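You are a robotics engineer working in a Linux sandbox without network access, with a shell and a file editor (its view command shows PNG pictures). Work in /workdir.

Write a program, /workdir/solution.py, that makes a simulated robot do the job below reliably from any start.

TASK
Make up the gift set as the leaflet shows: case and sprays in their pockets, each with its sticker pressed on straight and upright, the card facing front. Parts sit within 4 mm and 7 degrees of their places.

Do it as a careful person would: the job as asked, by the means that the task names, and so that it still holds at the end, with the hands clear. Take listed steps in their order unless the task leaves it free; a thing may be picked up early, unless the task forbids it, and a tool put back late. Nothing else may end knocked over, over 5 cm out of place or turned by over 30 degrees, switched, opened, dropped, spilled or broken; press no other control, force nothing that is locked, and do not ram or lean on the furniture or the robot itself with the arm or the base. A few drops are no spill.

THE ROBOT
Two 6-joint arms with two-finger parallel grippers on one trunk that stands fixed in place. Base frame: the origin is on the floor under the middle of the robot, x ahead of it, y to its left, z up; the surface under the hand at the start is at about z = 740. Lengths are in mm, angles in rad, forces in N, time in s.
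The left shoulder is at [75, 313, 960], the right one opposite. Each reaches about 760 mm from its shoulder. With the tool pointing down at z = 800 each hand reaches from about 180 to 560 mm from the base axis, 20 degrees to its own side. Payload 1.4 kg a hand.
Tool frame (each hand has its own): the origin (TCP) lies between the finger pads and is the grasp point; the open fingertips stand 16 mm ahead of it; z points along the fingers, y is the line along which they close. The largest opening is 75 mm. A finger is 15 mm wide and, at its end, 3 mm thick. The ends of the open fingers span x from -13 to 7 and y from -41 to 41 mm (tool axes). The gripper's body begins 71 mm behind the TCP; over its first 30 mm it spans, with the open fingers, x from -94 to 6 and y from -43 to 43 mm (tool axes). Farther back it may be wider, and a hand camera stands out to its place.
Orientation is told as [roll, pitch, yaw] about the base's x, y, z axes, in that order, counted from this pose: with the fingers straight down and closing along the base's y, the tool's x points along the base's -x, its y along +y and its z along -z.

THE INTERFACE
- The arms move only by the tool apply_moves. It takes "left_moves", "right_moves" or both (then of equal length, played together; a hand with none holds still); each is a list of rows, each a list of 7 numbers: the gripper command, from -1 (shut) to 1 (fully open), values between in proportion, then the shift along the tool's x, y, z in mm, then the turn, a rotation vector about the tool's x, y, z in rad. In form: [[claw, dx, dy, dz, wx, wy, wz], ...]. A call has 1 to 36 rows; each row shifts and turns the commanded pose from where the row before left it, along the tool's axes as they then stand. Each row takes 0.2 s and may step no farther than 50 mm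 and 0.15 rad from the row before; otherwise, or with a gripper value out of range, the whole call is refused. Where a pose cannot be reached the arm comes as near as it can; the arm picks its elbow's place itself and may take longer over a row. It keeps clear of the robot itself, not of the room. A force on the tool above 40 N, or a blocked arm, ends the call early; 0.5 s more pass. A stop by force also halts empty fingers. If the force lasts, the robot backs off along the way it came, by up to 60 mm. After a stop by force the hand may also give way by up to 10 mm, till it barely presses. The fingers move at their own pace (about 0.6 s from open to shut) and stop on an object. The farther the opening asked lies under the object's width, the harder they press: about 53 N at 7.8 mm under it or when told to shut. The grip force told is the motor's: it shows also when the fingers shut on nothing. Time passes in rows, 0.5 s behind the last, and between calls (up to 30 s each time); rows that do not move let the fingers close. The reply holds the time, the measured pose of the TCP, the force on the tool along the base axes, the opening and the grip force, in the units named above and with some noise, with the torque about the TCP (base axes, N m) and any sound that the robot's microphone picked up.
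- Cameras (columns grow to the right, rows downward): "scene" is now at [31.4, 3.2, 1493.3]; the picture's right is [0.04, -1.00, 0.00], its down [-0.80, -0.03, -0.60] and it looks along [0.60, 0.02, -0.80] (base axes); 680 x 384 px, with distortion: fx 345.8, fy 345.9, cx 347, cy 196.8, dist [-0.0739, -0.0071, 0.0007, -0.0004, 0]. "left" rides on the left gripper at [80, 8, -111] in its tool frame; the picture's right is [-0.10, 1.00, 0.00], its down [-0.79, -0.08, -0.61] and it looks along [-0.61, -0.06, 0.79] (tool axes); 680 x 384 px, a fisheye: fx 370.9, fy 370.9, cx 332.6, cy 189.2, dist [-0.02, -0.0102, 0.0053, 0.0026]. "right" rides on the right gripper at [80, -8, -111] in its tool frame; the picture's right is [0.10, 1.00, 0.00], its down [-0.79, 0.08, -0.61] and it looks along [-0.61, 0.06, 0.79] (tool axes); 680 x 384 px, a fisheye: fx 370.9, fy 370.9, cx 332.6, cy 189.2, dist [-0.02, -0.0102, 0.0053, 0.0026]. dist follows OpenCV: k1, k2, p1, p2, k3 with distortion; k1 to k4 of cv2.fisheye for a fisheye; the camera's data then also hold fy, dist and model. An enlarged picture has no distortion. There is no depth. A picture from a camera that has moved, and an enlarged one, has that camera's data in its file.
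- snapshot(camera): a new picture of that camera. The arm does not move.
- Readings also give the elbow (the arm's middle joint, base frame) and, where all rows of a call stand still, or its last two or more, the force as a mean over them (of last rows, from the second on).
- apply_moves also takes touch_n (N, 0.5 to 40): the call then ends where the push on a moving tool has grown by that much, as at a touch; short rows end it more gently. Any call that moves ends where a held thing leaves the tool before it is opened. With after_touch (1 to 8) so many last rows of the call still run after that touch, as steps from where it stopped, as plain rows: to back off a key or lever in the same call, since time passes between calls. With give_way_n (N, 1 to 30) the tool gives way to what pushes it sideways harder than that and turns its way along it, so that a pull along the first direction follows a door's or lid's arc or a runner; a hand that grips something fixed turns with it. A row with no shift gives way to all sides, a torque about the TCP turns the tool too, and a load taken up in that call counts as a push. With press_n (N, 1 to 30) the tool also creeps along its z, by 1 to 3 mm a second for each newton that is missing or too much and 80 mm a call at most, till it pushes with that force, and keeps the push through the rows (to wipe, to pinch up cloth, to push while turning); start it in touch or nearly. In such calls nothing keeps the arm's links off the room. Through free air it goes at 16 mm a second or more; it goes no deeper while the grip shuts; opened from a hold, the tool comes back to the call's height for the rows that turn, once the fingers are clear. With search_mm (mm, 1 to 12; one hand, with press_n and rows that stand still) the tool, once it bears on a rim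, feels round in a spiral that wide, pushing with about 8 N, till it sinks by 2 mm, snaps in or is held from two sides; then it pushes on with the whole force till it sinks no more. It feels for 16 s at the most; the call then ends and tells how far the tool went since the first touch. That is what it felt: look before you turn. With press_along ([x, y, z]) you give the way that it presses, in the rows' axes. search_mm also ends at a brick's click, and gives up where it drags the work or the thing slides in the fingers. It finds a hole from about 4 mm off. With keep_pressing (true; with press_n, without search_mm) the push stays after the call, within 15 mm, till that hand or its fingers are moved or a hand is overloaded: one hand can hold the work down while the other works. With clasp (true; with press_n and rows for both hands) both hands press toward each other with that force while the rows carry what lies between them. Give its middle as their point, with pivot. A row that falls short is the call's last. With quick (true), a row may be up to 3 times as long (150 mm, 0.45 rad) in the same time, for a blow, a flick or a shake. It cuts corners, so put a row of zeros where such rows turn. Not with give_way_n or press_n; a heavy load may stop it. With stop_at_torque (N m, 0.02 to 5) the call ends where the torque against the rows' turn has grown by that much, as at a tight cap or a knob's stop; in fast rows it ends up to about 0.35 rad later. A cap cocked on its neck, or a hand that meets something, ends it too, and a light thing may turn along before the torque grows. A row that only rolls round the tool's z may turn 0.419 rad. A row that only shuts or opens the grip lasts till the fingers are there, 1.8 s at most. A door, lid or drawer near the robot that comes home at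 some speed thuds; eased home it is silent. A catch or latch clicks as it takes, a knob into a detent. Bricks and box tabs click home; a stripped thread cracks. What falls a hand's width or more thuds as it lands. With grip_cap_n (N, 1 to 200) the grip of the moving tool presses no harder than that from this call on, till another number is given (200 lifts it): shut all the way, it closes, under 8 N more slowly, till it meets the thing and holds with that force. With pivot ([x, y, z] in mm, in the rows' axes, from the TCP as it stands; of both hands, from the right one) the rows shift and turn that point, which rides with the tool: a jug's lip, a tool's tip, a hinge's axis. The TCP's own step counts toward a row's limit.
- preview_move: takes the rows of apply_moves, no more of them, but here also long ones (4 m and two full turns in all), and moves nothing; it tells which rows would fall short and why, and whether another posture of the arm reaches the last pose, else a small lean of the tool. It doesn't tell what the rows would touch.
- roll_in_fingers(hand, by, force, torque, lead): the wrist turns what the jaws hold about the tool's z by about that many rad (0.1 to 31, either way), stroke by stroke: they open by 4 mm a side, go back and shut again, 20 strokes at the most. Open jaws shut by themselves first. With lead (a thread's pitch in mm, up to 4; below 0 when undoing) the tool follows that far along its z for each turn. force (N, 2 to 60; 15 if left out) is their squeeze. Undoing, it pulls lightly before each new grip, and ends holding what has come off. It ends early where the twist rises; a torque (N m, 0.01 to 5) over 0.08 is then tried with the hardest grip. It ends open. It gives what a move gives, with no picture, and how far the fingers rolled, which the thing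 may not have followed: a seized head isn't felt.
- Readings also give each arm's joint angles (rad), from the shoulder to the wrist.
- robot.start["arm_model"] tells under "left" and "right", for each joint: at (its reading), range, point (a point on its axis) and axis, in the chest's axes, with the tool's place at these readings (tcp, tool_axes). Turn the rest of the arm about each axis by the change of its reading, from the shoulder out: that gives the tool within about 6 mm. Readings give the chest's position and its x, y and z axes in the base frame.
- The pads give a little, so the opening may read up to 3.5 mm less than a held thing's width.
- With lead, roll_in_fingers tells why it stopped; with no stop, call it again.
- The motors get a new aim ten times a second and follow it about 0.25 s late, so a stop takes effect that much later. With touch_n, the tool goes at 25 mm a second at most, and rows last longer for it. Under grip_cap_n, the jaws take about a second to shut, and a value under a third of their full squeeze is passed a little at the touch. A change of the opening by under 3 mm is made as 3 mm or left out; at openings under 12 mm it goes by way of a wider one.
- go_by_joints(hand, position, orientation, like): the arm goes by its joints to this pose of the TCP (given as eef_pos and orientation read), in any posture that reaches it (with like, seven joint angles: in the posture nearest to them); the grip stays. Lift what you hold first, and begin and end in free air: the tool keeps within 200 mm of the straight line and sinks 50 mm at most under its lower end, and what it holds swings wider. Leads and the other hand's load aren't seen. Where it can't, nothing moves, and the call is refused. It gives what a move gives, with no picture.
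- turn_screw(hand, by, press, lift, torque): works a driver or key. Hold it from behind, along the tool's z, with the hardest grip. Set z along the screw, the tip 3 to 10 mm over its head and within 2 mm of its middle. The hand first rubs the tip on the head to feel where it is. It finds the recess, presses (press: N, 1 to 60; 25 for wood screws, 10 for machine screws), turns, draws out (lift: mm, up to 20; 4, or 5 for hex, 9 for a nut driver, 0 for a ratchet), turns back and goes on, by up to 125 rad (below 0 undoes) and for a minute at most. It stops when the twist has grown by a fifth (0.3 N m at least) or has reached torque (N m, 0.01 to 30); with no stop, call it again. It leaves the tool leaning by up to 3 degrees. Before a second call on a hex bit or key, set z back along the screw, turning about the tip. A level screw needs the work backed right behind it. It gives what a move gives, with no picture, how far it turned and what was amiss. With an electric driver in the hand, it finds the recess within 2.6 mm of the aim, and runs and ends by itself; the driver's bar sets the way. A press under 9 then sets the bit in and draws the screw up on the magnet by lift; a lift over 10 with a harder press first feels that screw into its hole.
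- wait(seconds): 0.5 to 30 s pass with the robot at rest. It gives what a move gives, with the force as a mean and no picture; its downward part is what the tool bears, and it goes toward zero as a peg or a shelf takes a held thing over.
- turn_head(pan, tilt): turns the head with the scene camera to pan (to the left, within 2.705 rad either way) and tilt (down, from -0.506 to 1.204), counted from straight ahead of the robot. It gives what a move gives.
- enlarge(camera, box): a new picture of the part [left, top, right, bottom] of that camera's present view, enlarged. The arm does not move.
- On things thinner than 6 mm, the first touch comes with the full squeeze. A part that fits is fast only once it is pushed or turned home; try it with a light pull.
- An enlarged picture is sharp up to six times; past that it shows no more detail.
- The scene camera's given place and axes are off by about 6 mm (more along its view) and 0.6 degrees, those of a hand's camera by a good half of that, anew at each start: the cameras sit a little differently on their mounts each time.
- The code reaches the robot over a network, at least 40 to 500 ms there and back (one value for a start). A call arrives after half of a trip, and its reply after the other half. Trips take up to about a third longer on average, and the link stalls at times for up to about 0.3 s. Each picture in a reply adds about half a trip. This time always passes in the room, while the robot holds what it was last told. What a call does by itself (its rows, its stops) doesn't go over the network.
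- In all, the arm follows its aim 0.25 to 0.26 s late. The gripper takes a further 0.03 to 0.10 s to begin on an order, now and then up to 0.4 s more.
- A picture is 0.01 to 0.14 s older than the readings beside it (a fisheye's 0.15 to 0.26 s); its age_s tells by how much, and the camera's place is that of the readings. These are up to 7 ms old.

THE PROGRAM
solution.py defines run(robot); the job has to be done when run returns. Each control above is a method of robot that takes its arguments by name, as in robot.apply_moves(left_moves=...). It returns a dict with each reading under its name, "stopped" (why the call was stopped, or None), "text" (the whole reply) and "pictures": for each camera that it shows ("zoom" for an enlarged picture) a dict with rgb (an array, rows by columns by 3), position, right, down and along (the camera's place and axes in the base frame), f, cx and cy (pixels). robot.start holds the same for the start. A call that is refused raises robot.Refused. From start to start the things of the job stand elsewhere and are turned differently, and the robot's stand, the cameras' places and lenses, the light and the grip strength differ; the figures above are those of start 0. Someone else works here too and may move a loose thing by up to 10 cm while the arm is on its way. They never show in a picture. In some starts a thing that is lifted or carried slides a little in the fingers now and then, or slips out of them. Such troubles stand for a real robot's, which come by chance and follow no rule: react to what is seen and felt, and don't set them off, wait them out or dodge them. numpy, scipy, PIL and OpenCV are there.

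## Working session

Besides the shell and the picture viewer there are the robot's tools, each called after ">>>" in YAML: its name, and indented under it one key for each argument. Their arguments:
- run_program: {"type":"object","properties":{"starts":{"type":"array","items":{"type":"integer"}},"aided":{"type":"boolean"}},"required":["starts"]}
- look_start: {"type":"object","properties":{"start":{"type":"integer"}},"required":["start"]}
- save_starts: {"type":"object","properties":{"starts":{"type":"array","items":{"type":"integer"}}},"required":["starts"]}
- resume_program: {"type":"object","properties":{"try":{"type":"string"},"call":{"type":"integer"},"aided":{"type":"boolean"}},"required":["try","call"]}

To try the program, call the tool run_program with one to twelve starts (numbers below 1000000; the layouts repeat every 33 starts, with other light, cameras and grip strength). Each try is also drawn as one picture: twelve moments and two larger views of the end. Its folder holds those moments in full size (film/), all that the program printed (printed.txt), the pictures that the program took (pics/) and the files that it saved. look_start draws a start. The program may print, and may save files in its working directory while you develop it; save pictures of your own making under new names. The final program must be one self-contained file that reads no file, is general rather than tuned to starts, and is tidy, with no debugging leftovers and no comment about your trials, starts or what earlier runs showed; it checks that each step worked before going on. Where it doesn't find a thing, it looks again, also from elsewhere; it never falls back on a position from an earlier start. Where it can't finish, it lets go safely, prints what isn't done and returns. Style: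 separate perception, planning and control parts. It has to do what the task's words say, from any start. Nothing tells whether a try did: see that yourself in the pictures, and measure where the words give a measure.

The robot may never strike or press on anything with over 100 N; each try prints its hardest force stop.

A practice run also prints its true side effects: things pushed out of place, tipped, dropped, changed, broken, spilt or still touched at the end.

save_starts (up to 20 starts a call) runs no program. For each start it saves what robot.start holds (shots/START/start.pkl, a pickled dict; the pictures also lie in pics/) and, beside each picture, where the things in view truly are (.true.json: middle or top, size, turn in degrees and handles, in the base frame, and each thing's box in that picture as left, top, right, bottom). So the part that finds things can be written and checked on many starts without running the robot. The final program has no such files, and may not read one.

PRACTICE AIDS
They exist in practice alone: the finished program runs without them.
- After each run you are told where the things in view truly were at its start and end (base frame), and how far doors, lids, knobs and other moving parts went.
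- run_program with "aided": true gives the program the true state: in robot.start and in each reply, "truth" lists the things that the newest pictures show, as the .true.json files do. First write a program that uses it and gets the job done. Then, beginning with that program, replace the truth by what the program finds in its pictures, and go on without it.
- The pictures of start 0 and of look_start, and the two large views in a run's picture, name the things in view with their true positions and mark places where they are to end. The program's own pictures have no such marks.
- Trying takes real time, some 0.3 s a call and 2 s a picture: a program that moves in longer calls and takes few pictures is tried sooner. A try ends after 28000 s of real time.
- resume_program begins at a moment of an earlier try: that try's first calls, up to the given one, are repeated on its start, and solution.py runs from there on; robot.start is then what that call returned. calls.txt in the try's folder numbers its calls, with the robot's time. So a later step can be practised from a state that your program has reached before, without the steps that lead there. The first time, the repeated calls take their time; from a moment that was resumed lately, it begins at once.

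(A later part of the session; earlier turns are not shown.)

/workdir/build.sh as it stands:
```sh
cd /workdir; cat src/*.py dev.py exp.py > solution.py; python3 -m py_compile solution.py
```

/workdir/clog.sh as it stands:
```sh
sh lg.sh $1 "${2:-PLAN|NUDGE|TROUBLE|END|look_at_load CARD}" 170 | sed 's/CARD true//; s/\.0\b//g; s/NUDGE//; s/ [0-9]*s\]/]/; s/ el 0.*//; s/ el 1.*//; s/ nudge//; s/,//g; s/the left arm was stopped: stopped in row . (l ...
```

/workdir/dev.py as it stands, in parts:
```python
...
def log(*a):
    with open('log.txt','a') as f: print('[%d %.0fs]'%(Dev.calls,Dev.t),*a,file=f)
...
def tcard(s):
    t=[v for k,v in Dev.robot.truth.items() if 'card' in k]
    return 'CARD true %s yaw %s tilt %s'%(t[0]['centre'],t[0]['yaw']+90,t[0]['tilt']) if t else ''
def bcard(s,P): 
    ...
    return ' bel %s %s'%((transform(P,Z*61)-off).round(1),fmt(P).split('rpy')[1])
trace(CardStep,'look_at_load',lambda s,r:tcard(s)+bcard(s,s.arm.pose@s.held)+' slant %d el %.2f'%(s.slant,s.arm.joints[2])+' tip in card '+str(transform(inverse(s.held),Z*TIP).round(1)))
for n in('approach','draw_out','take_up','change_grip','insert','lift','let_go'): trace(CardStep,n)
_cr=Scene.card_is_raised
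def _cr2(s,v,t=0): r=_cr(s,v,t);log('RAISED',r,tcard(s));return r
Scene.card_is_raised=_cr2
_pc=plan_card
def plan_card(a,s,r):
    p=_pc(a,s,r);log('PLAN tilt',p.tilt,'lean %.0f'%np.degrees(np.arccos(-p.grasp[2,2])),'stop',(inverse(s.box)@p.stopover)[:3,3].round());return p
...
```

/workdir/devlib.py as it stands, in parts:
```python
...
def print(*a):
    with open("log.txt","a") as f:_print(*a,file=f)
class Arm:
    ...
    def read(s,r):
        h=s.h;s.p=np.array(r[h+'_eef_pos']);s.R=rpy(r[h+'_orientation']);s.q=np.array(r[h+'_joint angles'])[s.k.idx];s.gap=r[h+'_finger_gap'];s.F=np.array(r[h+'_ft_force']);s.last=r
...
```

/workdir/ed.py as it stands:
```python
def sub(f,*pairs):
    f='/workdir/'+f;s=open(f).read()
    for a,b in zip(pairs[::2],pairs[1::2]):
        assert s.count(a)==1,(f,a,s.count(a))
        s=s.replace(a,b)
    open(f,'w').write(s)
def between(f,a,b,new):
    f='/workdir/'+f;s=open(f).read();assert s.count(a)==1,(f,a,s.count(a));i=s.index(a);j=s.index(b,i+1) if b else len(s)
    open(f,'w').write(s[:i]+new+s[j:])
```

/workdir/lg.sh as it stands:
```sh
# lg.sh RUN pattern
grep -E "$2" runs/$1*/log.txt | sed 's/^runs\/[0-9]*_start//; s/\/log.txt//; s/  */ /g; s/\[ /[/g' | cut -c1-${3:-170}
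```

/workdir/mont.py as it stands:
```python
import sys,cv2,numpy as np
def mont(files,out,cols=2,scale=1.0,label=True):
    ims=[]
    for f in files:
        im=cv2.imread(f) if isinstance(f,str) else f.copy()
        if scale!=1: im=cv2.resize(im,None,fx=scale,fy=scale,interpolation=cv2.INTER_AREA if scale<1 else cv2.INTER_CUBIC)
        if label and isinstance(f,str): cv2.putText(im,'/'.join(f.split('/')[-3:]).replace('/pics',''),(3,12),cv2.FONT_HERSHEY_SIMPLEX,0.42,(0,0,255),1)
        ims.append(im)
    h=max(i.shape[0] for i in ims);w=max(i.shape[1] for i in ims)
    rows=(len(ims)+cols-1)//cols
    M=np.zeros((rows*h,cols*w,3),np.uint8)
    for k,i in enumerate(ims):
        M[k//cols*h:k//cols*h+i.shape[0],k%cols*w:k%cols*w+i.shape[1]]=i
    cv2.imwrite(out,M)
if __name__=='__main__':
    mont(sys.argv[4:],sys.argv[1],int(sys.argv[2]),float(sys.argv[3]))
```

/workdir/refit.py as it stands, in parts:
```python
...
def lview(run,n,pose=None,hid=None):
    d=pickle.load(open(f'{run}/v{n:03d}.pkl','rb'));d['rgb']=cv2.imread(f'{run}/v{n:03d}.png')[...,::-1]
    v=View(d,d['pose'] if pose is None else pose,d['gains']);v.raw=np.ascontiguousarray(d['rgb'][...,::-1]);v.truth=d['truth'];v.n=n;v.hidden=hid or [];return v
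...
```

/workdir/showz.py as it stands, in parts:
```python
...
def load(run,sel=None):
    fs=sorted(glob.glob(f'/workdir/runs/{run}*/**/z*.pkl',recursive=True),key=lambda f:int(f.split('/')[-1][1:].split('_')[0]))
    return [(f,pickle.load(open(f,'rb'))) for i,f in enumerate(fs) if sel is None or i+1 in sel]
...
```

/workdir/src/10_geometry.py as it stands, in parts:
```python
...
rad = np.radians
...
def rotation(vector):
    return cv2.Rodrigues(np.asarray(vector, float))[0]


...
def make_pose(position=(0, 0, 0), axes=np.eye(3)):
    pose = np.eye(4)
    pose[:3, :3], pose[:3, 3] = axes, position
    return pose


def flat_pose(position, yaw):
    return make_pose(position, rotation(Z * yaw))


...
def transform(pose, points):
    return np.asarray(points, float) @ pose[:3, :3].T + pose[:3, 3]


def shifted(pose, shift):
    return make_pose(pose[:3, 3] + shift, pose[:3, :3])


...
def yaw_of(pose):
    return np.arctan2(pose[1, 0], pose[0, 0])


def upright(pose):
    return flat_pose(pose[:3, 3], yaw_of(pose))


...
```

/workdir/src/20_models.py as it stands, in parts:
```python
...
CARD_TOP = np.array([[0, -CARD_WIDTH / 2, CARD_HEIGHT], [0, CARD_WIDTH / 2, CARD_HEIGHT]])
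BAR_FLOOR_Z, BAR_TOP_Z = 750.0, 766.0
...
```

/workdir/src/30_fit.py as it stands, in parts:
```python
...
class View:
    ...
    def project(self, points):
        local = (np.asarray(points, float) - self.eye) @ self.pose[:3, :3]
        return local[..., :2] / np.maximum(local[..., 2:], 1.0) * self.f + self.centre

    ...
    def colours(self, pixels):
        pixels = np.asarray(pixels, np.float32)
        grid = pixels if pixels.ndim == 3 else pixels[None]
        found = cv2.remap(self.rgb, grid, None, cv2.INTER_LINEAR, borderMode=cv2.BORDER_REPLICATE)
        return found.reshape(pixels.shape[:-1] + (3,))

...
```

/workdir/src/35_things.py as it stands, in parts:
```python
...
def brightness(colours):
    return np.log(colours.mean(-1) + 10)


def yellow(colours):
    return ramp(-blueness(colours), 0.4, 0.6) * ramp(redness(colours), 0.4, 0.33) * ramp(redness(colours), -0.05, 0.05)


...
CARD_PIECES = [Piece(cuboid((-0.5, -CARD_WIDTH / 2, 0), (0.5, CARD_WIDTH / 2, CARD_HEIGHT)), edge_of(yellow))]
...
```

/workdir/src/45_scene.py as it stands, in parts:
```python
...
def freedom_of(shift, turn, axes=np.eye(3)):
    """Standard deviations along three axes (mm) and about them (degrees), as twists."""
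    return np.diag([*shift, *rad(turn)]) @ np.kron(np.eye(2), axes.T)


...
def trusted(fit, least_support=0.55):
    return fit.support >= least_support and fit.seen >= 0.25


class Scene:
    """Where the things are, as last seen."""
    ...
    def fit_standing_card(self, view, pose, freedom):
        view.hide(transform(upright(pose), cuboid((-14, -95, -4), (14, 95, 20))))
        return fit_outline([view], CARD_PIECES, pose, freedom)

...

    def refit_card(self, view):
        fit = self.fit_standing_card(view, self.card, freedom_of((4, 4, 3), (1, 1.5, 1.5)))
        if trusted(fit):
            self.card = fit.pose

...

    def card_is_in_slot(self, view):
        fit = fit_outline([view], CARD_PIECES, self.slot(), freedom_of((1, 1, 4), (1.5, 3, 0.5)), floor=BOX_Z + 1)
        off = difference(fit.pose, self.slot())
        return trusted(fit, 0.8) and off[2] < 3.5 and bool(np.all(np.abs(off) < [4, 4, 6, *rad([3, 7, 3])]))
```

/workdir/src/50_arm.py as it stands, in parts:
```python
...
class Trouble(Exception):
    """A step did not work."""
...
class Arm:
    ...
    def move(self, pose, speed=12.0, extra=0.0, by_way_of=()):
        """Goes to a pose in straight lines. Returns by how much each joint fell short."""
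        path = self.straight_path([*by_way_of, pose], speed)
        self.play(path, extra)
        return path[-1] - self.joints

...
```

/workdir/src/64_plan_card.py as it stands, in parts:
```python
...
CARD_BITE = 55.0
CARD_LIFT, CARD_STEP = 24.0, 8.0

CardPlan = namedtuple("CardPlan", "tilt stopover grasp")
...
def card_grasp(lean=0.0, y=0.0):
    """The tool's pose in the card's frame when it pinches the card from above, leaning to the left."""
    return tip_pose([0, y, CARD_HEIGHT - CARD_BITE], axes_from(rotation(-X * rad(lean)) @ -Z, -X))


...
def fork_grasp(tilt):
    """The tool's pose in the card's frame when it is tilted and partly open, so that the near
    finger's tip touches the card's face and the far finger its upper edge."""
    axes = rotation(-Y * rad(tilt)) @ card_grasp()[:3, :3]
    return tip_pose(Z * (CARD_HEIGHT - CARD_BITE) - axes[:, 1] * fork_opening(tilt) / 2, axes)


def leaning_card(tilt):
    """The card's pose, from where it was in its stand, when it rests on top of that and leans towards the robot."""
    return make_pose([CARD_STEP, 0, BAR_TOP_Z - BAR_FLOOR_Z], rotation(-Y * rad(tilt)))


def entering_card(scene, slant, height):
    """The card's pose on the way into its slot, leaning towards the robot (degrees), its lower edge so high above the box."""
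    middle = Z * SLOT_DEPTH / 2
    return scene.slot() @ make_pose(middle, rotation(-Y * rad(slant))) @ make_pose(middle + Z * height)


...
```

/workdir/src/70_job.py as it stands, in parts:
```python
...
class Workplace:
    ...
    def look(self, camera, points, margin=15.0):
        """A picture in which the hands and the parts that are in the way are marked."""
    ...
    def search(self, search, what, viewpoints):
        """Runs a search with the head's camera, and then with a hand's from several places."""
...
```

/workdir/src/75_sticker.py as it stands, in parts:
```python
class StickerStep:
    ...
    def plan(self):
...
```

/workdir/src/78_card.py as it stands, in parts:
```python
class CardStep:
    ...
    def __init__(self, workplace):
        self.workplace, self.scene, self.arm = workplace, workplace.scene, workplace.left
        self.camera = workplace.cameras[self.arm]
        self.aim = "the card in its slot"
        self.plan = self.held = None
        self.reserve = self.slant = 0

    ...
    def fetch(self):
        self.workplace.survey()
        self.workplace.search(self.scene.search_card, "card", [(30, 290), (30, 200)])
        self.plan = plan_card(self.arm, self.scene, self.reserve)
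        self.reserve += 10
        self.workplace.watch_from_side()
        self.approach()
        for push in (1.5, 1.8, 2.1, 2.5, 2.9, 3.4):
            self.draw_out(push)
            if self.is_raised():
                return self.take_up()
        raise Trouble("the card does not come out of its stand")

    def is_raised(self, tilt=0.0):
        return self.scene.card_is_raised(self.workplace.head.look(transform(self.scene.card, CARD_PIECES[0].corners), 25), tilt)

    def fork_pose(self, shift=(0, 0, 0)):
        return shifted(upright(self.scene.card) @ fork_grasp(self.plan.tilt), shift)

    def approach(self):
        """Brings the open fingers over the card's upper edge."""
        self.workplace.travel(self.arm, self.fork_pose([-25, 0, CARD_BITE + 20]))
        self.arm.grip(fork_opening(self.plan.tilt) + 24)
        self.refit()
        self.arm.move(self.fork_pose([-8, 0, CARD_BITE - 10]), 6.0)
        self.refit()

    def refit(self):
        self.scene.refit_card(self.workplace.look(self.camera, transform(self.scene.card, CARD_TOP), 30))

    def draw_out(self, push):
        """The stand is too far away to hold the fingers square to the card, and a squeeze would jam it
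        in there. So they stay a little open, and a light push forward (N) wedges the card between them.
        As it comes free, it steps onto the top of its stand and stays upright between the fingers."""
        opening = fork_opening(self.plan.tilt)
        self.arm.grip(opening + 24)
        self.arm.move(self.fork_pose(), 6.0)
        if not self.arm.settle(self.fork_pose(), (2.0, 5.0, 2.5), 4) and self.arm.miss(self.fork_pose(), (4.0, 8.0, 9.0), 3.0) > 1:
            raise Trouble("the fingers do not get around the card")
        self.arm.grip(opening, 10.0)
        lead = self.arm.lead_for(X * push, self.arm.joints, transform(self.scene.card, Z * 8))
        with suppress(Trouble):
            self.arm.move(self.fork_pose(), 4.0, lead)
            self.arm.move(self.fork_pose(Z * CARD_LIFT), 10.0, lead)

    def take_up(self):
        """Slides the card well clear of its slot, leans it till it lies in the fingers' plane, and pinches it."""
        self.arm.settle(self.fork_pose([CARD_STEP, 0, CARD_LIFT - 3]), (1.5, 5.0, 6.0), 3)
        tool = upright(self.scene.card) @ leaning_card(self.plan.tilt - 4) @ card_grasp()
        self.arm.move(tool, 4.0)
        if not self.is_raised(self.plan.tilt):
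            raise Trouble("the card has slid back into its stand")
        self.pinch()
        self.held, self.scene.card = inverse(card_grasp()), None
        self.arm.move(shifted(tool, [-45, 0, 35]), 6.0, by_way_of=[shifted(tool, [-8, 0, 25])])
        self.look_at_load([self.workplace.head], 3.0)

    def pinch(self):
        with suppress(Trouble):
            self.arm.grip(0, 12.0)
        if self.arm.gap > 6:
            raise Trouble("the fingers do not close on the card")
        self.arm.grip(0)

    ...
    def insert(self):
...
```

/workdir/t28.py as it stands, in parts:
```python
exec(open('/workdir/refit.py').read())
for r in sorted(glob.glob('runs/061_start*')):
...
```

```bash
cd /workdir && for s in 2 15 19; do echo "== $s"; grep -E 'RAISED|TROUBLE|SHOWN|PLAN|SHORT' runs/067_start$s/log.txt | sed 's/  */ /g; s/CARD true//; s/\.0\b//g' | grep -v "left the tool" | cut -c1-120 | head -14; grep -E ' l (draw_out|settle|take_up|let_go)' runs/067_start$s/moves.txt | sed 's/  */ /g' | tail -9 | cut -c1-120; done; sh lg.sh 067 'SHOWN' 110 | grep -E '^(14|16|10|8):' | head -12
```

```text
== 2
[42 44s] PLAN tilt 23 lean 37 stop [-150. 270. -32.]
[61 71s] SHOWN [14 14 14 14 14 14 14 14 14 14 14 14 14 14 14 14 14 14 14 14 14 14 14]
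[61 71s] RAISED True  [634, 339, 819] yaw 0 tilt 4
[64 75s] SHOWN [0 0 0 0 0 0 0 0 0 0 0 0 0 0 0 0 0 0 0 0 0 0 0]
[64 75s] RAISED False  [625, 339, 811] yaw 0 tilt 5
[64 75s] TROUBLE the card has slid back into its stand
[71 88s] PLAN tilt 25 lean 37 stop [-150. 270. -32.]
[89 116s] SHOWN [0 0 0 0 0 0 0 0 0 0 0 0 0 0 0 0 0 0 0 0 0 0 0]
[89 116s] RAISED False  [634, 339, 811] yaw 0 tilt 4
[95 124s] SHOWN [16 16 16 16 16 16 16 16 16 15 16 16 16 15 16 15 15 15 16 15 15 15 15]
[95 124s] RAISED True  [638, 339, 827] yaw 0 tilt 3
[100 130s] SHOWN [5 5 5 5 7 6 6 7 6 6 5 5 7 6 6 9 7 7 8 8 5 6 5]
[100 130s] RAISED False  [607, 339, 820] yaw 0 tilt 29
[100 130s] TROUBLE the card has slid back into its stand
91 l draw_out to [631.2 341.3 832. ] len 37.4 err [ 0.1 0.8 -0.1] [ 0.4 -0.3 0.2]deg F [ 0. -0.6 1.5] gap 49.3
93 l draw_out to [631.2 341.3 832. ] len 2.6 err [ 0.8 0.9 -2.3] [ 0.4 -0.2 0.2]deg F [-5.9 -0.2 1. ] gap 24.5
94 l draw_out to [631.2 341.3 856. ] len 26.3 err [ 8.4 -0.3 1.7] [-0.1 -1.9 -0.2]deg F [-4. -0.5 -2.1] gap 24.2
96 l settle to [639.2 341.3 853. ] len 4.8 err [3.1 1.5 7. ] [ 0.3 -1.2 0.1]deg F [-2.2 -0.1 0.8] gap 24.2
97 l settle to [639.2 341.3 853. ] len 7.8 err [3. 0.8 5.7] [ 0.1 -0.9 0. ]deg F [-2.2 -0.5 1.3] gap 24.2
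98 l settle to [639.2 341.3 853. ] len 6.5 err [-1.2 0.2 -1.2] [-0.1 0.1 0.1]deg F [5.4 2.1 0.5] gap 24.2
99 l take_up to [605. 341.3 838.8] len 35.5 err [-0.1 0.8 -1.8] [ 0.1 -0.1 0.3]deg F [11.1 2. -0.4] gap 24.2
102 l let_go to [599.6 343.5 900.4] len 63.2 err [-0. -0.6 -0.8] [-0. 0.2 0. ]deg F [-0.3 -1.2 -1.6] gap 34.1
114 l let_go to [443.7 257.3 992.1] len 63.2 err [-0.6 0.3 -2.9] [ 0. 0.1 -0.1]deg F [-2.5 1.9 -3.4] gap 34.1
== 15
[42 46s] PLAN tilt 26 lean 46 stop [-150. 270. -32.]
[57 73s] SHOWN [0 0 0 0 0 0 0 0 0 0 0 0 0 0 0 0 0 0 0 0 0 0 0]
[57 73s] RAISED False  [634, 291, 811] yaw 0 tilt 4
[63 82s] SHOWN [15 16 16 16 16 16 16 15 16 16 16 16 16 16 15 16 15 16 16 16 16 15 15]
[63 82s] RAISED True  [639, 292, 827] yaw 4 tilt 4
[67 87s] SHOWN [0 0 0 0 0 0 0 0 0 0 0 0 0 0 0 0 0 0 0 0 0 0 0]
[67 87s] RAISED False  [631, 292, 795] yaw -2 tilt 40
[67 87s] TROUBLE the card has slid back into its stand
[78 108s] TROUBLE the card was not found
[88 124s] TROUBLE the card was not found
59 l draw_out to [635.3 295.7 833. ] len 30.3 err [-0. -1.2 -2. ] [-0. 0.1 -0.1]deg F [-9. 0. 0.8] gap 49.3
61 l draw_out to [635.3 295.7 833. ] len 3.8 err [ 2. -1.2 -1.4] [-0. -0.1 -0.1]deg F [-3. -1.3 -2.2] gap 25.5
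62 l draw_out to [635.3 295.7 857. ] len 25.6 err [7.4 0.1 7.5] [ 0.1 -2.1 -0. ]deg F [-1.1 -0.7 -1.5] gap 25.3
64 l settle to [643.3 295.7 854. ] len 10.5 err [1.7 0.2 5.7] [ 0. -0.7 -0. ]deg F [0.7 0.5 0.9] gap 25.3
65 l settle to [643.3 295.7 854. ] len 5.9 err [-1.4 -0.1 -1.4] [-0.1 0.4 -0. ]deg F [ 0. -0.3 1.2] gap 25.3
66 l take_up to [607.7 295.8 838.9] len 36.8 err [-0.6 1.7 -1.4] [ 0.2 -0.1 -0. ]deg F [ 0.4 -0.6 -0.2] gap 25.3
69 l let_go to [602.4 297.7 901. ] len 63.2 err [ 0.7 -0.3 -0.6] [-0. 0.1 0. ]deg F [-0.9 -0.5 -2.3] gap 34.3
80 l let_go to [444.3 206.3 992.5] len 63.2 err [ 0.4 -1.1 -1.7] [0. 0.1 0. ]deg F [-4.7 1.3 -3. ] gap 34.3
90 l let_go to [445.1 207.8 992.2] len 63.2 err [ 0.3 -0.1 -0.3] [ 0. 0. -0.2]deg F [-5.2 2.3 -2.7] gap 34.3
== 19
[42 49s] PLAN tilt 21 lean 37 stop [-150. 270. -32.]
[57 76s] SHOWN [16 16 16 16 17 16 16 17 17 17 17 17 16 16 16 16 15 15 15 15 14 14 14]
[57 76s] RAISED True  [634, 343, 826] yaw 0 tilt 4
[61 81s] SHOWN [0 0 0 0 0 0 0 0 0 0 0 0 0 0 0 0 0 0 0 0 0 0 0]
[61 81s] RAISED False  [626, 339, 811] yaw 0 tilt 5
[61 81s] TROUBLE the card has slid back into its stand
[68 96s] PLAN tilt 23 lean 37 stop [-150. 270. -32.]
[83 124s] SHOWN [1 1 1 1 1 1 1 1 1 1 1 1 1 1 1 1 1 1 1 1 1 1 1]
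[83 124s] RAISED False  [634, 340, 811] yaw 0 tilt 4
[89 133s] SHOWN [15 16 16 16 16 16 16 16 16 16 15 16 16 16 16 16 16 16 16 16 15 15 15]
[89 133s] RAISED True  [639, 341, 827] yaw 1 tilt 4
[92 137s] SHOWN [10 10 9 9 9 9 9 10 9 9 9 9 9 10 10 10 10 10 10 10 9 9 8]
[92 137s] RAISED False  [609, 341, 821] yaw 0 tilt 25
[92 137s] TROUBLE the card has slid back into its stand
81 l draw_out to [631. 345.7 830.9] len 3.7 err [ 0.3 -1.9 -2.2] [-0.2 -0.2 0. ]deg F [-3. -1.4 -0.4] gap 23.1
82 l draw_out to [631. 345.7 854.9] len 26.3 err [6.2 1.6 3.8] [ 0.3 -1.6 0.1]deg F [-2.4 -1.3 -3.5] gap 23.1
85 l draw_out to [631. 345.7 830.9] len 32.9 err [-0.1 0.2 -1.4] [-0.1 -0.2 0. ]deg F [4.1 0.8 1.5] gap 47.3
87 l draw_out to [631. 345.7 830.9] len 5.5 err [ 0.4 0.1 -3.5] [-0.1 -0.1 -0. ]deg F [4.7 1.1 0.1] gap 23.5
88 l draw_out to [631. 345.7 854.9] len 27.5 err [7.4 1.5 5.4] [ 0.3 -2.2 0. ]deg F [-6.8 -0.9 -2.6] gap 23.1
90 l settle to [639. 345.7 851.9] len 8.5 err [-1.1 -0.4 -2.1] [0.1 0.3 0.3]deg F [-9.8 -1. -1.3] gap 23.1
91 l take_up to [607.7 345.7 839.2] len 32.0 err [ 0.2 2. -2.2] [ 0.1 -0.1 0.3]deg F [ 7.3 0.8 -0.5] gap 23.1
94 l let_go to [602.7 347.8 899.9] len 63.2 err [-1.1 -0.7 -1.5] [-0.1 0.5 0. ]deg F [-0.7 -1.1 -3.2] gap 34.0
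107 l let_go to [443.9 258.4 993.3] len 63.2 err [ 0. -0. -0.] [-0.1 0.2 0.2]deg F [-1.6 1.1 -2.4] gap 34.0
10:[59 74s] SHOWN [15 15 15 15 16 16 16 15 15 15 15 15 15 15 15 15 15 15 15 16 16 15 15]
10:[64 80s] SHOWN [13 13 13 13 13 12 13 12 13 13 13 13 13 13 13 13 13 13 13 12 12 12 11]
14:[59 80s] SHOWN [15 14 15 15 15 15 15 15 14 15 15 15 15 15 15 14 15 15 15 15 15 15 15]
14:[62 84s] SHOWN [11 11 11 11 12 11 12 11 12 11 11 12 11 12 11 11 11 11 11 11 11 10 11]
16:[59 96s] SHOWN [15 15 16 15 15 15 16 15 15 15 15 16 15 15 15 15 16 15 15 15 15 15 15]
16:[62 101s] SHOWN [11 11 12 12 12 11 11 12 11 12 11 11 12 12 12 12 12 12 12 12 11 12 11]
8:[59 88s] SHOWN [1 1 1 1 1 1 1 1 1 1 1 1 1 1 1 1 1 1 1 1 1 1 1]
8:[65 98s] SHOWN [16 16 16 16 16 16 16 16 16 16 16 16 15 15 15 16 15 15 16 15 15 16 15]
8:[68 102s] SHOWN [12 12 11 11 12 12 12 12 12 12 12 12 12 12 12 12 12 12 11 11 11 11 10]
```

```bash
cd /workdir && grep -E "fit_standing_card" runs/067_start19/log.txt | cut -c1-70; ls runs/067_start19/v*.png | tail -18 | tr '\n' ' ' | sed 's/runs.067_start19.//g'; python3 mont.py pics/a.png 2 0.9 runs/067_start19/v032.png runs/067_start19/v033.png runs/067_start19/v041.png runs/067_start19/v042.png
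```

```text
[25 8s]  fit 10 fit_standing_card v [18] sup 0.93 seen 0.60 d [ 5.1  1
[42 49s]  fit 18 fit_standing_card v [27] sup 0.93 seen 0.60 d [ 5.2  
[49 64s]  fit 21 fit_standing_card v [30] sup 0.92 seen 0.50 d [-0.9  
[51 67s]  fit 22 fit_standing_card v [31] sup 0.90 seen 0.51 d [ 0.3  
[68 96s]  fit 24 fit_standing_card v [36] sup 0.94 seen 0.60 d [ 7.5  
[75 112s]  fit 27 fit_standing_card v [39] sup 0.89 seen 0.50 d [-0.5 
[77 114s]  fit 28 fit_standing_card v [40] sup 0.80 seen 0.47 d [-0.4 
[99 151s]  fit 30 fit_standing_card v [46] sup 0.49 seen 0.59 d [ 4.9 
[102 155s]  fit 31 fit_standing_card v [48] sup 0.36 seen 0.33 d [ 1.4
[105 158s]  fit 32 fit_standing_card v [50] sup 0.41 seen 0.36 d [-0.1
v033.png v034.png v035.png v036.png v037.png v038.png v039.png v040.png v041.png v042.png v043.png v044.png v045.png v046.png v047.png v048.png v049.png v050.png 
```

View /workdir/pics/a.png

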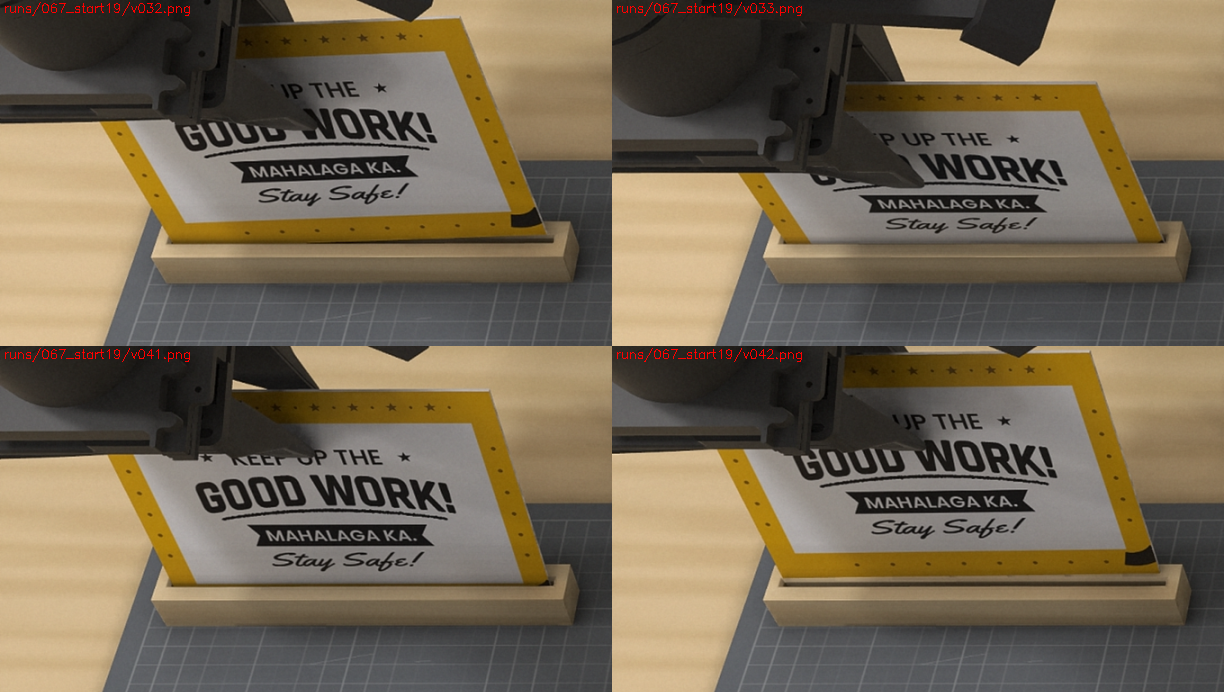

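```bash
cd /workdir && cat > /tmp/a.py <<'E'
exec(open('/workdir/refit.py').read())
import os
def foot(view,card):
    steps=np.arange(-10,30,0.25)
    band=np.stack(np.meshgrid(steps,np.arange(-55,56,10),[0],indexing='ij'),-1)[:,:,0]
    pose=flat_pose([*card[:2,3],BAR_TOP_Z],yaw_of(card))
    c=view.colours(view.project(transform(pose,band)));sh=yellow(c)>0.5
    first=steps[np.argmax(sh,0)];n=sh.sum(0)*.25
    br=brightness(c);m=(steps>-6)&(steps<6);dark=steps[m][np.argmin(br[m],0)]
    return first,n,dark
for d in sorted(glob.glob('/workdir/runs/06[3467]_*')):
    L=open(d+'/log.txt').read().split('\n')
    if not any('draw_out' in l for l in L): continue
    card=None;lastv=0;out=[]
    for l in L:
        m=re.search(r' fit (\d+) (\w+) v \[([\d, ]+)\]',l)
        if m:
            lastv=max(map(int,m[3].split(',')))
            if m[2]=='fit_standing_card':
                f=pickle.load(open(d+'/f%03d.pkl'%int(m[1]),'rb'))
                if f['views'][0][1][2,3]>1400: card=f['fit'][0];v0=lview(d,f['views'][0][0])
        m=re.search(r'RAISED (\w+) CARD true \[(\S+), \S+, (\S+)\] yaw (\S+) tilt (\d+)',l)
        if m:
            lastv+=1
            if float(m[3])>812 and int(m[5])<12:
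                v=lview(d,lastv);a,n,dk=foot(v,card);dk0=foot(v0,card)[2]
                print(os.path.basename(d).replace('_start','_'),'true bottom %.0f z%s yaw%s'%(float(m[2])-61*np.sin(rad(int(m[5]))),m[3][:-2],m[4][:-2]),'foot',a[[0,6,-1]],'n',n[[0,-1]],'dark %.1f'%np.median(dk))
E
python3 /tmp/a.py
```

```text
064_1 true bottom 636 z827 yaw-1 foot [5.8 6.5 7.2] n [13.2 13.5] dark -0.1
064_15 true bottom 630 z815 yaw0 foot [-0.2 -0.2 -0.5] n [5.5 5.2] dark 0.2
064_15 true bottom 636 z827 yaw0 foot [6.8 6.  5.8] n [14.2 14.2] dark 0.4
064_16 true bottom 633 z827 yaw-1 foot [3.5 4.2 5. ] n [12.5 12.5] dark 0.0
064_19 true bottom 634 z827 yaw0 foot [5.8 5.2 5. ] n [13.5 13.5] dark 0.8
064_2 true bottom 637 z827 yaw0 foot [8.5 8.5 8.5] n [13. 13.] dark 0.8
064_7 true bottom 635 z827 yaw0 foot [5.8 5.5 5.5] n [13.5 13.5] dark 0.0
066_1 true bottom 633 z827 yaw0 foot [2.8 3.  3.2] n [13.5 13.5] dark -0.5
066_14 true bottom 632 z827 yaw-1 foot [1.2 3.  4. ] n [13.2 12.8] dark 0.5
066_15 true bottom 630 z815 yaw0 foot [-0.2 -0.5 -0.8] n [4.8 4.8] dark 0.2
066_15 true bottom 635 z827 yaw0 foot [5.5 5.2 5.2] n [14.5 14.2] dark 0.2
066_16 true bottom 635 z827 yaw2 foot [7.8 5.  3. ] n [13.2 13. ] dark -0.8
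066_19 true bottom 634 z827 yaw0 foot [4.8 4.8 5. ] n [12.8 12.8] dark 0.4
066_2 true bottom 633 z827 yaw1 foot [4.2 3.2 2.5] n [13.2 13.2] dark 0.0
066_2 true bottom 633 z827 yaw0 foot [3.8 4.  4. ] n [13.5 13.5] dark 0.0
066_5 true bottom 639 z827 yaw0 foot [9. 9. 9.] n [12.8 12.8] dark -0.5
066_6 true bottom 636 z827 yaw1 foot [7.5 6.  4.8] n [13.5 13.5] dark -0.5
067_10 true bottom 636 z827 yaw0 foot [7.2 6.5 6. ] n [13. 13.] dark 0.5
067_14 true bottom 635 z827 yaw3 foot [10.   6.8  4.2] n [13.2 13. ] dark 1.0
067_15 true bottom 635 z827 yaw4 foot [10.5  5.8  1.2] n [14.2 14.8] dark 0.2
067_16 true bottom 637 z827 yaw2 foot [9.5 7.  5. ] n [13.2 13. ] dark 0.0
067_19 true bottom 630 z826 yaw0 foot [ 3.2  0.2 -0.2] n [15.8 12. ] dark 0.5
067_19 true bottom 635 z827 yaw1 foot [6.2 5.2 4.5] n [13.8 13.5] dark 0.2
067_2 true bottom 630 z819 yaw0 foot [-0.2 -0.2 -0.2] n [13.8 13.8] dark 0.0
067_2 true bottom 635 z827 yaw0 foot [6.  6.  6.2] n [13.5 13.2] dark 0.5
067_8 true bottom 637 z827 yaw0 foot [8.  7.5 7.2] n [13.2 13.5] dark 0.0
```

```bash
cd /workdir
cat > /tmp/e.py <<'E'
import sys;sys.path.insert(0,'/workdir')
from ed import *
f='src/64_plan_card.py'
sub(f,'CARD_LIFT, CARD_STEP = 24.0, 8.0\n','CARD_LIFT = 24.0\n')
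between(f,'def leaning_card(tilt):','def entering_card','''def leaning_card(foot, tilt):
    """The card's pose, from where it was in its stand, when it rests on top of that and leans towards the robot."""
    return make_pose([foot, 0, BAR_TOP_Z - BAR_FLOOR_Z], rotation(-Y * rad(tilt)))


''')
f='src/45_scene.py'
between(f,'    def refit_card(self, view):','    def card_is_in_slot','''    def refit_card(self, view, pose):
        """The standing card's pose as a hand's camera sees it."""
        fit = self.fit_standing_card(view, pose, freedom_of((4, 4, 3), (1, 1.5, 1.5)))
        return fit.pose if trusted(fit) else pose

    def card_foot(self, view):
        """How far behind the slot of its stand the card's lower edge is, or 0 if its yellow border does not show."""
        steps = np.arange(-6, 26, 0.25)
        top = np.stack(np.meshgrid(steps, np.arange(-55, 56, 5), [BAR_TOP_Z - BAR_FLOOR_Z], indexing="ij"), -1)[:, :, 0]
        border = yellow(view.colours(view.project(transform(upright(self.card), top)))) > 0.5
        shown = border.sum(0) >= 12
        return float(np.median(steps[border.argmax(0)][shown])) if shown.mean() > 0.6 else 0.0

    def card_is_in_stand(self, view):
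        return self.card_foot(view) < 1 and trusted(self.fit_standing_card(view, self.card, freedom_of((1, 2, 0.5), (1, 5, 1))))

''')
f='src/78_card.py'
between(f,'        for push in (1.5','    def approach','''        for push in (1.5, 1.8, 2.1, 2.5, 2.9, 3.4):
            self.draw_out(push)
            foot = self.slide_clear()
            if foot > 1.5:
                return self.take_up(foot)
        raise Trouble("the card does not come out of its stand")

    def stand_view(self):
        return self.workplace.look(self.workplace.head, transform(self.scene.card, CARD_PIECES[0].corners), 25)

    def fork_pose(self, shift=(0, 0, 0)):
        return shifted(upright(self.place) @ fork_grasp(self.plan.tilt), shift)

''')
sub(f,'''        self.plan = self.held = None
''','''        self.plan = self.place = self.held = None
''','''        self.plan = plan_card(self.arm, self.scene, self.reserve)
''','''        self.plan, self.place = plan_card(self.arm, self.scene, self.reserve), self.scene.card
''','''        self.scene.refit_card(self.workplace.look(self.camera, transform(self.scene.card, CARD_TOP), 30))
''','''        self.place = self.scene.refit_card(self.workplace.look(self.camera, transform(self.place, CARD_TOP), 30), self.place)
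''','transform(self.scene.card, Z * 8)','transform(self.place, Z * 8)')
between(f,'    def take_up(self):','        self.pinch()\n        self.held, self.scene.card','''    def slide_clear(self):
        """Slides a card that stands at the very edge of the slot a little farther. Returns how far behind it it stands."""
        for _ in range(4):
            foot = self.scene.card_foot(self.stand_view())
            if not 1.5 < foot < 4.2:
                break
            self.arm.move(shifted(self.arm.pose, X * (6.5 - foot)), 2.0)
        return foot

    def take_up(self, foot):
        """Leans the card towards the robot till it lies in the fingers' plane, and pinches it."""
        tool = upright(self.place) @ leaning_card(foot, self.plan.tilt - 4) @ card_grasp()
        self.arm.move(tool, 4.0)
        if self.scene.card_is_in_stand(self.stand_view()):
            raise Trouble("the card has slid back into its stand")
''')
between('dev.py','_cr=Scene.card_is_raised','_pc=plan_card','''_cr=Scene.card_foot
def _cr2(s,v): r=_cr(s,v);log('RAISED',r,tcard(s));return r
Scene.card_foot=_cr2
''')
E
python3 /tmp/e.py && sh build.sh && python3 -c "import solution"
```

```text
(no output)
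```

>>> run_program:
  starts: [14,2,15,19,1,34]
  aided: true

```text
start 14: the program ran to its end; ended at 170 s after 110 calls; force stops 0; side effects: none; picture: runs/068_start14/film.png
truly, at the start (base frame, mm): yellow mask case middle [490.0, 242.0, 759.0], turned -88.0 degrees; pink pocket spray middle [514.0, 420.0, 765.0], turned 20.0 degrees; blue pocket spray middle [496.0, 319.0, 765.0], turned -86.0 degrees; navy sticker middle [556.0, -210.0, 814.0], turned -90.0 degrees; green sticker middle [543.0, -270.0, 814.0], turned -90.0 degrees; orange sticker middle [543.0, -150.0, 814.0], turned -90.0 degrees; yellow greeting card middle [628.0, 340.0, 811.0], turned -90.0 degrees; pen pot middle [-15.0, 680.0, 799.0], turned 180.0 degrees; sticker peel block middle [572.0, -210.0, 781.0], turned -90.0 degrees
truly, at the end (base frame, mm): yellow mask case middle [490.0, 242.0, 759.0], turned -88.0 degrees; pink pocket spray middle [514.0, 420.0, 765.0], turned 20.0 degrees; blue pocket spray middle [496.0, 319.0, 765.0], turned -86.0 degrees; navy sticker middle [556.0, -210.0, 814.0], turned -90.0 degrees; green sticker middle [543.0, -270.0, 814.0], turned -90.0 degrees; orange sticker middle [543.0, -150.0, 814.0], turned -90.0 degrees; yellow greeting card middle [558.0, 55.0, 814.0], turned -90.0 degrees; sticker peel block middle [572.0, -210.0, 781.0], turned -90.0 degrees; gift box middle [500.0, 54.0, 760.0], turned -90.0 degrees; gift set board middle [545.0, 55.0, 753.0], turned -90.0 degrees; gift set leaflet middle [816.0, -6.0, 873.0], turned -87.0 degrees; pen pot middle [-15.0, 680.0, 799.0], turned 180.0 degrees

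start 2: the program ran to its end; ended at 139 s after 95 calls; force stops 0; side effects: none; picture: runs/068_start2/film.png
truly, at the start (base frame, mm): yellow mask case middle [490.0, 242.0, 759.0], turned -88.0 degrees; pink pocket spray middle [517.0, 426.0, 765.0], turned -17.0 degrees; blue pocket spray middle [496.0, 319.0, 765.0], turned -86.0 degrees; navy sticker middle [556.0, -210.0, 814.0], turned -90.0 degrees; green sticker middle [543.0, -270.0, 814.0], turned -90.0 degrees; orange sticker middle [543.0, -150.0, 814.0], turned -90.0 degrees; yellow greeting card middle [628.0, 340.0, 811.0], turned -90.0 degrees; pen pot middle [-15.0, 680.0, 799.0], turned 180.0 degrees; sticker peel block middle [572.0, -210.0, 781.0], turned -90.0 degrees
truly, at the end (base frame, mm): yellow mask case middle [490.0, 242.0, 759.0], turned -88.0 degrees; pink pocket spray middle [517.0, 426.0, 765.0], turned -17.0 degrees; blue pocket spray middle [496.0, 319.0, 765.0], turned -86.0 degrees; navy sticker middle [556.0, -210.0, 814.0], turned -90.0 degrees; green sticker middle [543.0, -270.0, 814.0], turned -90.0 degrees; orange sticker middle [543.0, -150.0, 814.0], turned -90.0 degrees; yellow greeting card middle [560.0, 55.0, 814.0], turned -90.0 degrees; sticker peel block middle [572.0, -210.0, 781.0], turned -90.0 degrees; gift box middle [501.0, 55.0, 760.0], turned -90.0 degrees; gift set board middle [545.0, 55.0, 753.0], turned -90.0 degrees; pen pot middle [-15.0, 680.0, 799.0], turned 180.0 degrees; gift set leaflet middle [813.0, -4.0, 873.0], turned -91.0 degrees

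start 15: the program ran to its end; ended at 154 s after 99 calls; force stops 0; side effects: none; picture: runs/068_start15/film.png
truly, at the start (base frame, mm): yellow mask case middle [490.0, 192.0, 759.0], turned -88.0 degrees; pink pocket spray middle [499.0, 347.0, 765.0], turned -95.0 degrees; blue pocket spray middle [496.0, 269.0, 765.0], turned -86.0 degrees; navy sticker middle [556.0, -260.0, 814.0], turned -90.0 degrees; green sticker middle [543.0, -320.0, 814.0], turned -90.0 degrees; orange sticker middle [543.0, -200.0, 814.0], turned -90.0 degrees; yellow greeting card middle [628.0, 290.0, 811.0], turned -90.0 degrees; pen pot middle [-15.0, 630.0, 799.0], turned 180.0 degrees; sticker peel block middle [572.0, -260.0, 781.0], turned -90.0 degrees; marker pen middle [-70.0, 760.0, 759.0], turned -172.0 degrees
truly, at the end (base frame, mm): yellow mask case middle [490.0, 192.0, 759.0], turned -88.0 degrees; pink pocket spray middle [499.0, 347.0, 765.0], turned -95.0 degrees; blue pocket spray middle [496.0, 269.0, 765.0], turned -86.0 degrees; navy sticker middle [556.0, -260.0, 814.0], turned -90.0 degrees; green sticker middle [543.0, -320.0, 814.0], turned -90.0 degrees; orange sticker middle [543.0, -200.0, 814.0], turned -90.0 degrees; yellow greeting card middle [560.0, 5.0, 814.0], turned -90.0 degrees; sticker peel block middle [572.0, -260.0, 781.0], turned -90.0 degrees; gift box middle [501.0, 5.0, 760.0], turned -90.0 degrees; gift set board middle [545.0, 5.0, 753.0], turned -90.0 degrees; pen pot middle [-15.0, 630.0, 799.0], turned 180.0 degrees; gift set leaflet middle [821.0, 3.0, 873.0], turned -93.0 degrees

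start 19: the program ran to its end; ended at 213 s after 133 calls; force stops 0; side effects: none; picture: runs/068_start19/film.png
truly, at the start (base frame, mm): yellow mask case middle [490.0, 242.0, 759.0], turned -88.0 degrees; pink pocket spray middle [506.0, 426.0, 765.0], turned 33.0 degrees; blue pocket spray middle [496.0, 319.0, 765.0], turned -86.0 degrees; navy sticker middle [556.0, -210.0, 814.0], turned -90.0 degrees; green sticker middle [543.0, -270.0, 814.0], turned -90.0 degrees; orange sticker middle [543.0, -150.0, 814.0], turned -90.0 degrees; yellow greeting card middle [628.0, 340.0, 811.0], turned -90.0 degrees; pen pot middle [-15.0, 680.0, 799.0], turned 180.0 degrees; sticker peel block middle [572.0, -210.0, 781.0], turned -90.0 degrees
truly, at the end (base frame, mm): yellow mask case middle [490.0, 242.0, 759.0], turned -88.0 degrees; pink pocket spray middle [506.0, 426.0, 765.0], turned 33.0 degrees; blue pocket spray middle [496.0, 319.0, 765.0], turned -86.0 degrees; navy sticker middle [556.0, -210.0, 814.0], turned -90.0 degrees; green sticker middle [543.0, -270.0, 814.0], turned -90.0 degrees; orange sticker middle [543.0, -150.0, 814.0], turned -90.0 degrees; yellow greeting card middle [564.0, 55.0, 814.0], turned -90.0 degrees; sticker peel block middle [572.0, -210.0, 781.0], turned -90.0 degrees; gift box middle [500.0, 55.0, 760.0], turned -90.0 degrees; gift set board middle [545.0, 55.0, 753.0], turned -90.0 degrees; pen pot middle [-15.0, 680.0, 799.0], turned 180.0 degrees; gift set leaflet middle [821.0, 35.0, 873.0], turned -92.0 degrees

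start 1: the program ran to its end; ended at 144 s after 95 calls; force stops 0; side effects: none; picture: runs/068_start1/film.png
truly, at the start (base frame, mm): yellow mask case middle [490.0, 142.0, 759.0], turned -88.0 degrees; pink pocket spray middle [480.0, 334.0, 765.0], turned 9.0 degrees; blue pocket spray middle [496.0, 219.0, 765.0], turned -86.0 degrees; navy sticker middle [556.0, -310.0, 814.0], turned -90.0 degrees; green sticker middle [543.0, -370.0, 814.0], turned -90.0 degrees; orange sticker middle [543.0, -250.0, 814.0], turned -90.0 degrees; yellow greeting card middle [628.0, 240.0, 811.0], turned -90.0 degrees; gift box middle [500.0, -45.0, 760.0], turned -90.0 degrees; sticker peel block middle [572.0, -310.0, 781.0], turned -90.0 degrees; gift set board middle [545.0, -45.0, 753.0], turned -90.0 degrees
truly, at the end (base frame, mm): yellow mask case middle [490.0, 142.0, 759.0], turned -88.0 degrees; pink pocket spray middle [480.0, 334.0, 765.0], turned 9.0 degrees; blue pocket spray middle [496.0, 219.0, 765.0], turned -86.0 degrees; navy sticker middle [556.0, -310.0, 814.0], turned -90.0 degrees; green sticker middle [543.0, -370.0, 814.0], turned -90.0 degrees; orange sticker middle [543.0, -250.0, 814.0], turned -90.0 degrees; yellow greeting card middle [560.0, -44.0, 814.0], turned -90.0 degrees; sticker peel block middle [572.0, -310.0, 781.0], turned -90.0 degrees; gift box middle [500.0, -45.0, 760.0], turned -90.0 degrees; gift set board middle [545.0, -45.0, 753.0], turned -90.0 degrees; gift set leaflet middle [807.0, -84.0, 873.0], turned -89.0 degrees

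start 34: the program ran to its end; ended at 151 s after 91 calls; force stops 0; side effects: none; picture: runs/068_start34/film.png
truly, at the start (base frame, mm): yellow mask case middle [490.0, 142.0, 759.0], turned -88.0 degrees; pink pocket spray middle [480.0, 334.0, 765.0], turned 9.0 degrees; blue pocket spray middle [496.0, 219.0, 765.0], turned -86.0 degrees; navy sticker middle [556.0, -310.0, 814.0], turned -90.0 degrees; green sticker middle [543.0, -370.0, 814.0], turned -90.0 degrees; orange sticker middle [543.0, -250.0, 814.0], turned -90.0 degrees; yellow greeting card middle [628.0, 240.0, 811.0], turned -90.0 degrees; pen pot middle [-15.0, 580.0, 799.0], turned 180.0 degrees; sticker peel block middle [572.0, -310.0, 781.0], turned -90.0 degrees
truly, at the end (base frame, mm): yellow mask case middle [490.0, 142.0, 759.0], turned -88.0 degrees; pink pocket spray middle [480.0, 334.0, 765.0], turned 9.0 degrees; blue pocket spray middle [496.0, 219.0, 765.0], turned -86.0 degrees; navy sticker middle [556.0, -310.0, 814.0], turned -90.0 degrees; green sticker middle [543.0, -370.0, 814.0], turned -90.0 degrees; orange sticker middle [543.0, -250.0, 814.0], turned -90.0 degrees; yellow greeting card middle [563.0, -46.0, 814.0], turned -90.0 degrees; sticker peel block middle [572.0, -310.0, 781.0], turned -90.0 degrees; gift box middle [500.0, -45.0, 760.0], turned -90.0 degrees; gift set board middle [545.0, -45.0, 753.0], turned -90.0 degrees; pen pot middle [-15.0, 580.0, 799.0], turned 180.0 degrees; gift set leaflet middle [807.0, -84.0, 873.0], turned -89.0 degrees
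```

```bash
cd /workdir && sh clog.sh 068 'RAISED|TROUBLE' | grep -v "left the tool" | sed 's/RAISED//; s/ yaw / y/; s/ tilt / t/' | awk -F: '{printf "%s%s", ($1!=p? "\n"$1": ":" | "), $2; p=$1}' | sed 's/\[[0-9]*\] //g; s/  */ /g' | cut -c1-900; echo; sh lg.sh 068 'look_at_load CARD' 200 | sed 's/.*start//; s/ \[[0-9]* [0-9]*s\]//; s/CARD true.*bel \[[^]]*\]//; s/look_at_load//' | awk -F: '{a[$1]=a[$1]" | "$2} END{for(k in a) print k a[k]}' | sed 's/\[[0-9]* [0-9]*s\]//g; s/tip in card//g; s/slant/s/g; s/  */ /g' | cut -c1-330
```

```text
1: 5.75 [639 240 827] y0 t4 | 6.75 [611 239 822] y0 t24
14: 6 [636 342 827] y0 t2 | 6.5 [612 342 823] y0 t22 | TROUBLE the card does not go into its slot
15: 0 [634 290 811] y0 t4 | 4.75 [638 291 827] y0 t4 | 0 [602 291 818] y0 t31
19: 4.5 [636 341 827] y1 t3 | 0 [625 339 811] y0 t6 | TROUBLE the card has slid back into its stand | 0 [629 340 811] y0 t1 | 7.25 [643 342 827] y0 t7 | 7.75 [609 342 821] y0 t26
2: 4.75 [637 340 827] y0 t4 | 0 [606 340 821] y0 t27
34: 6.75 [638 240 827] y0 t2 | 7 [612 240 822] y0 t23

1 | [0.1 -16. 0.6] s 0 el 1.28 [-2.2 0.8 63.4] | [0.1 -0.9 0.3] s 0 el 2.01 [-2.5 45.1 69.6] | [0.5 -1.6 -1. ] s 2 el 0.83 [-1. 45. 68.5] | [0.2 -2.1 -0.3] s 2 el 0.91 [-0.2 45. 68.9] | [0.2 -1.7 -0.1] s 2 el 0.94 [-0.4 45. 70. ]
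2 | [0.3 -18.8 -0. ] s 0 el 1.30 [-1.4 -2.2 69.2] | [0.6 -0.9 0.1] s 0 el 1.70 [-1.3 46.1 74. ] | [0.2 -1.8 -0.5] s 2 el 0.84 [-0.2 46.5 69.4] | [0.2 -1.6 0.2] s 2 el 0.90 [-0.6 45.9 69.8] | [0.2 -1.5 -0.4] s 2 el 0.92 [0.2 46.8 70.1]
14 | [-0.6 -15. 0.3] s 0 el 1.26 [-3.7 2.5 65.2] | [0.7 -1.3 0.7] s 0 el 1.76 [-5.8 46.1 72. ] | [0.5 -0.4 -0.6] s 1 el 1.00 [-1.4 46.5 67.3] | [0.4 0.2 0.5] s 0 el 0.99 [-1.8 45.9 66.9] | [0.4 0.1 0. ] s 0 el 1.02 [-1.3 45.5 67.6] | [0.4 -0.9 -0.1] s 0 el 0.97 [-1.3 45.2 68.2] | [0. 0.2 0.3] s 0 el 1.00 [-1.2 45.8 66.9] | [0. 0
15 | [0.2 -22.4 -0.3] s 0 el 1.36 [-2.3 3.9 67.1] | [0.3 -0.9 0.1] s 0 el 1.72 [-2.1 48.3 69.9] | [0.3 -4.1 -0.6] s 4 el 0.81 [3.1 45.4 67.2] | [0.4 -3.1 -0.5] s 4 el 0.80 [3.2 45.2 67.1] | [0.3 -3.5 -0.2] s 4 el 0.82 [3.4 45.3 67.4]
19 | [-0.1 -20.2 0.3] s 0 el 1.36 [-1.8 -1.1 65.9] | [0.5 -0.9 0.2] s 0 el 1.74 [-3.1 45.9 71.8] | [0.4 -1.1 -0.6] s 1 el 0.89 [-0.7 47.2 66.7] | [0.2 -0.3 0.5] s 1 el 0.97 [-0.6 46.4 67.4] | [-0.2 -2.1 -0. ] s 1 el 0.97 [-0.7 47. 67. ]
34 | [0.4 -16.3 1.1] s 0 el 1.28 [-1.5 0.7 62.9] | [9.6 -1.4 1.5] s 0 el 2.03 [-0.5 46.7 75.9] | [0.9 -0.5 -0.2] s 1 el 0.91 [-0.9 43.8 76.2] | [0.5 -0.7 0.9] s 1 el 1.00 [-1. 43.5 76.5] | [0.1 -0.7 0.8] s 1 el 1.01 [-0.7 43.8 77. ]
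```

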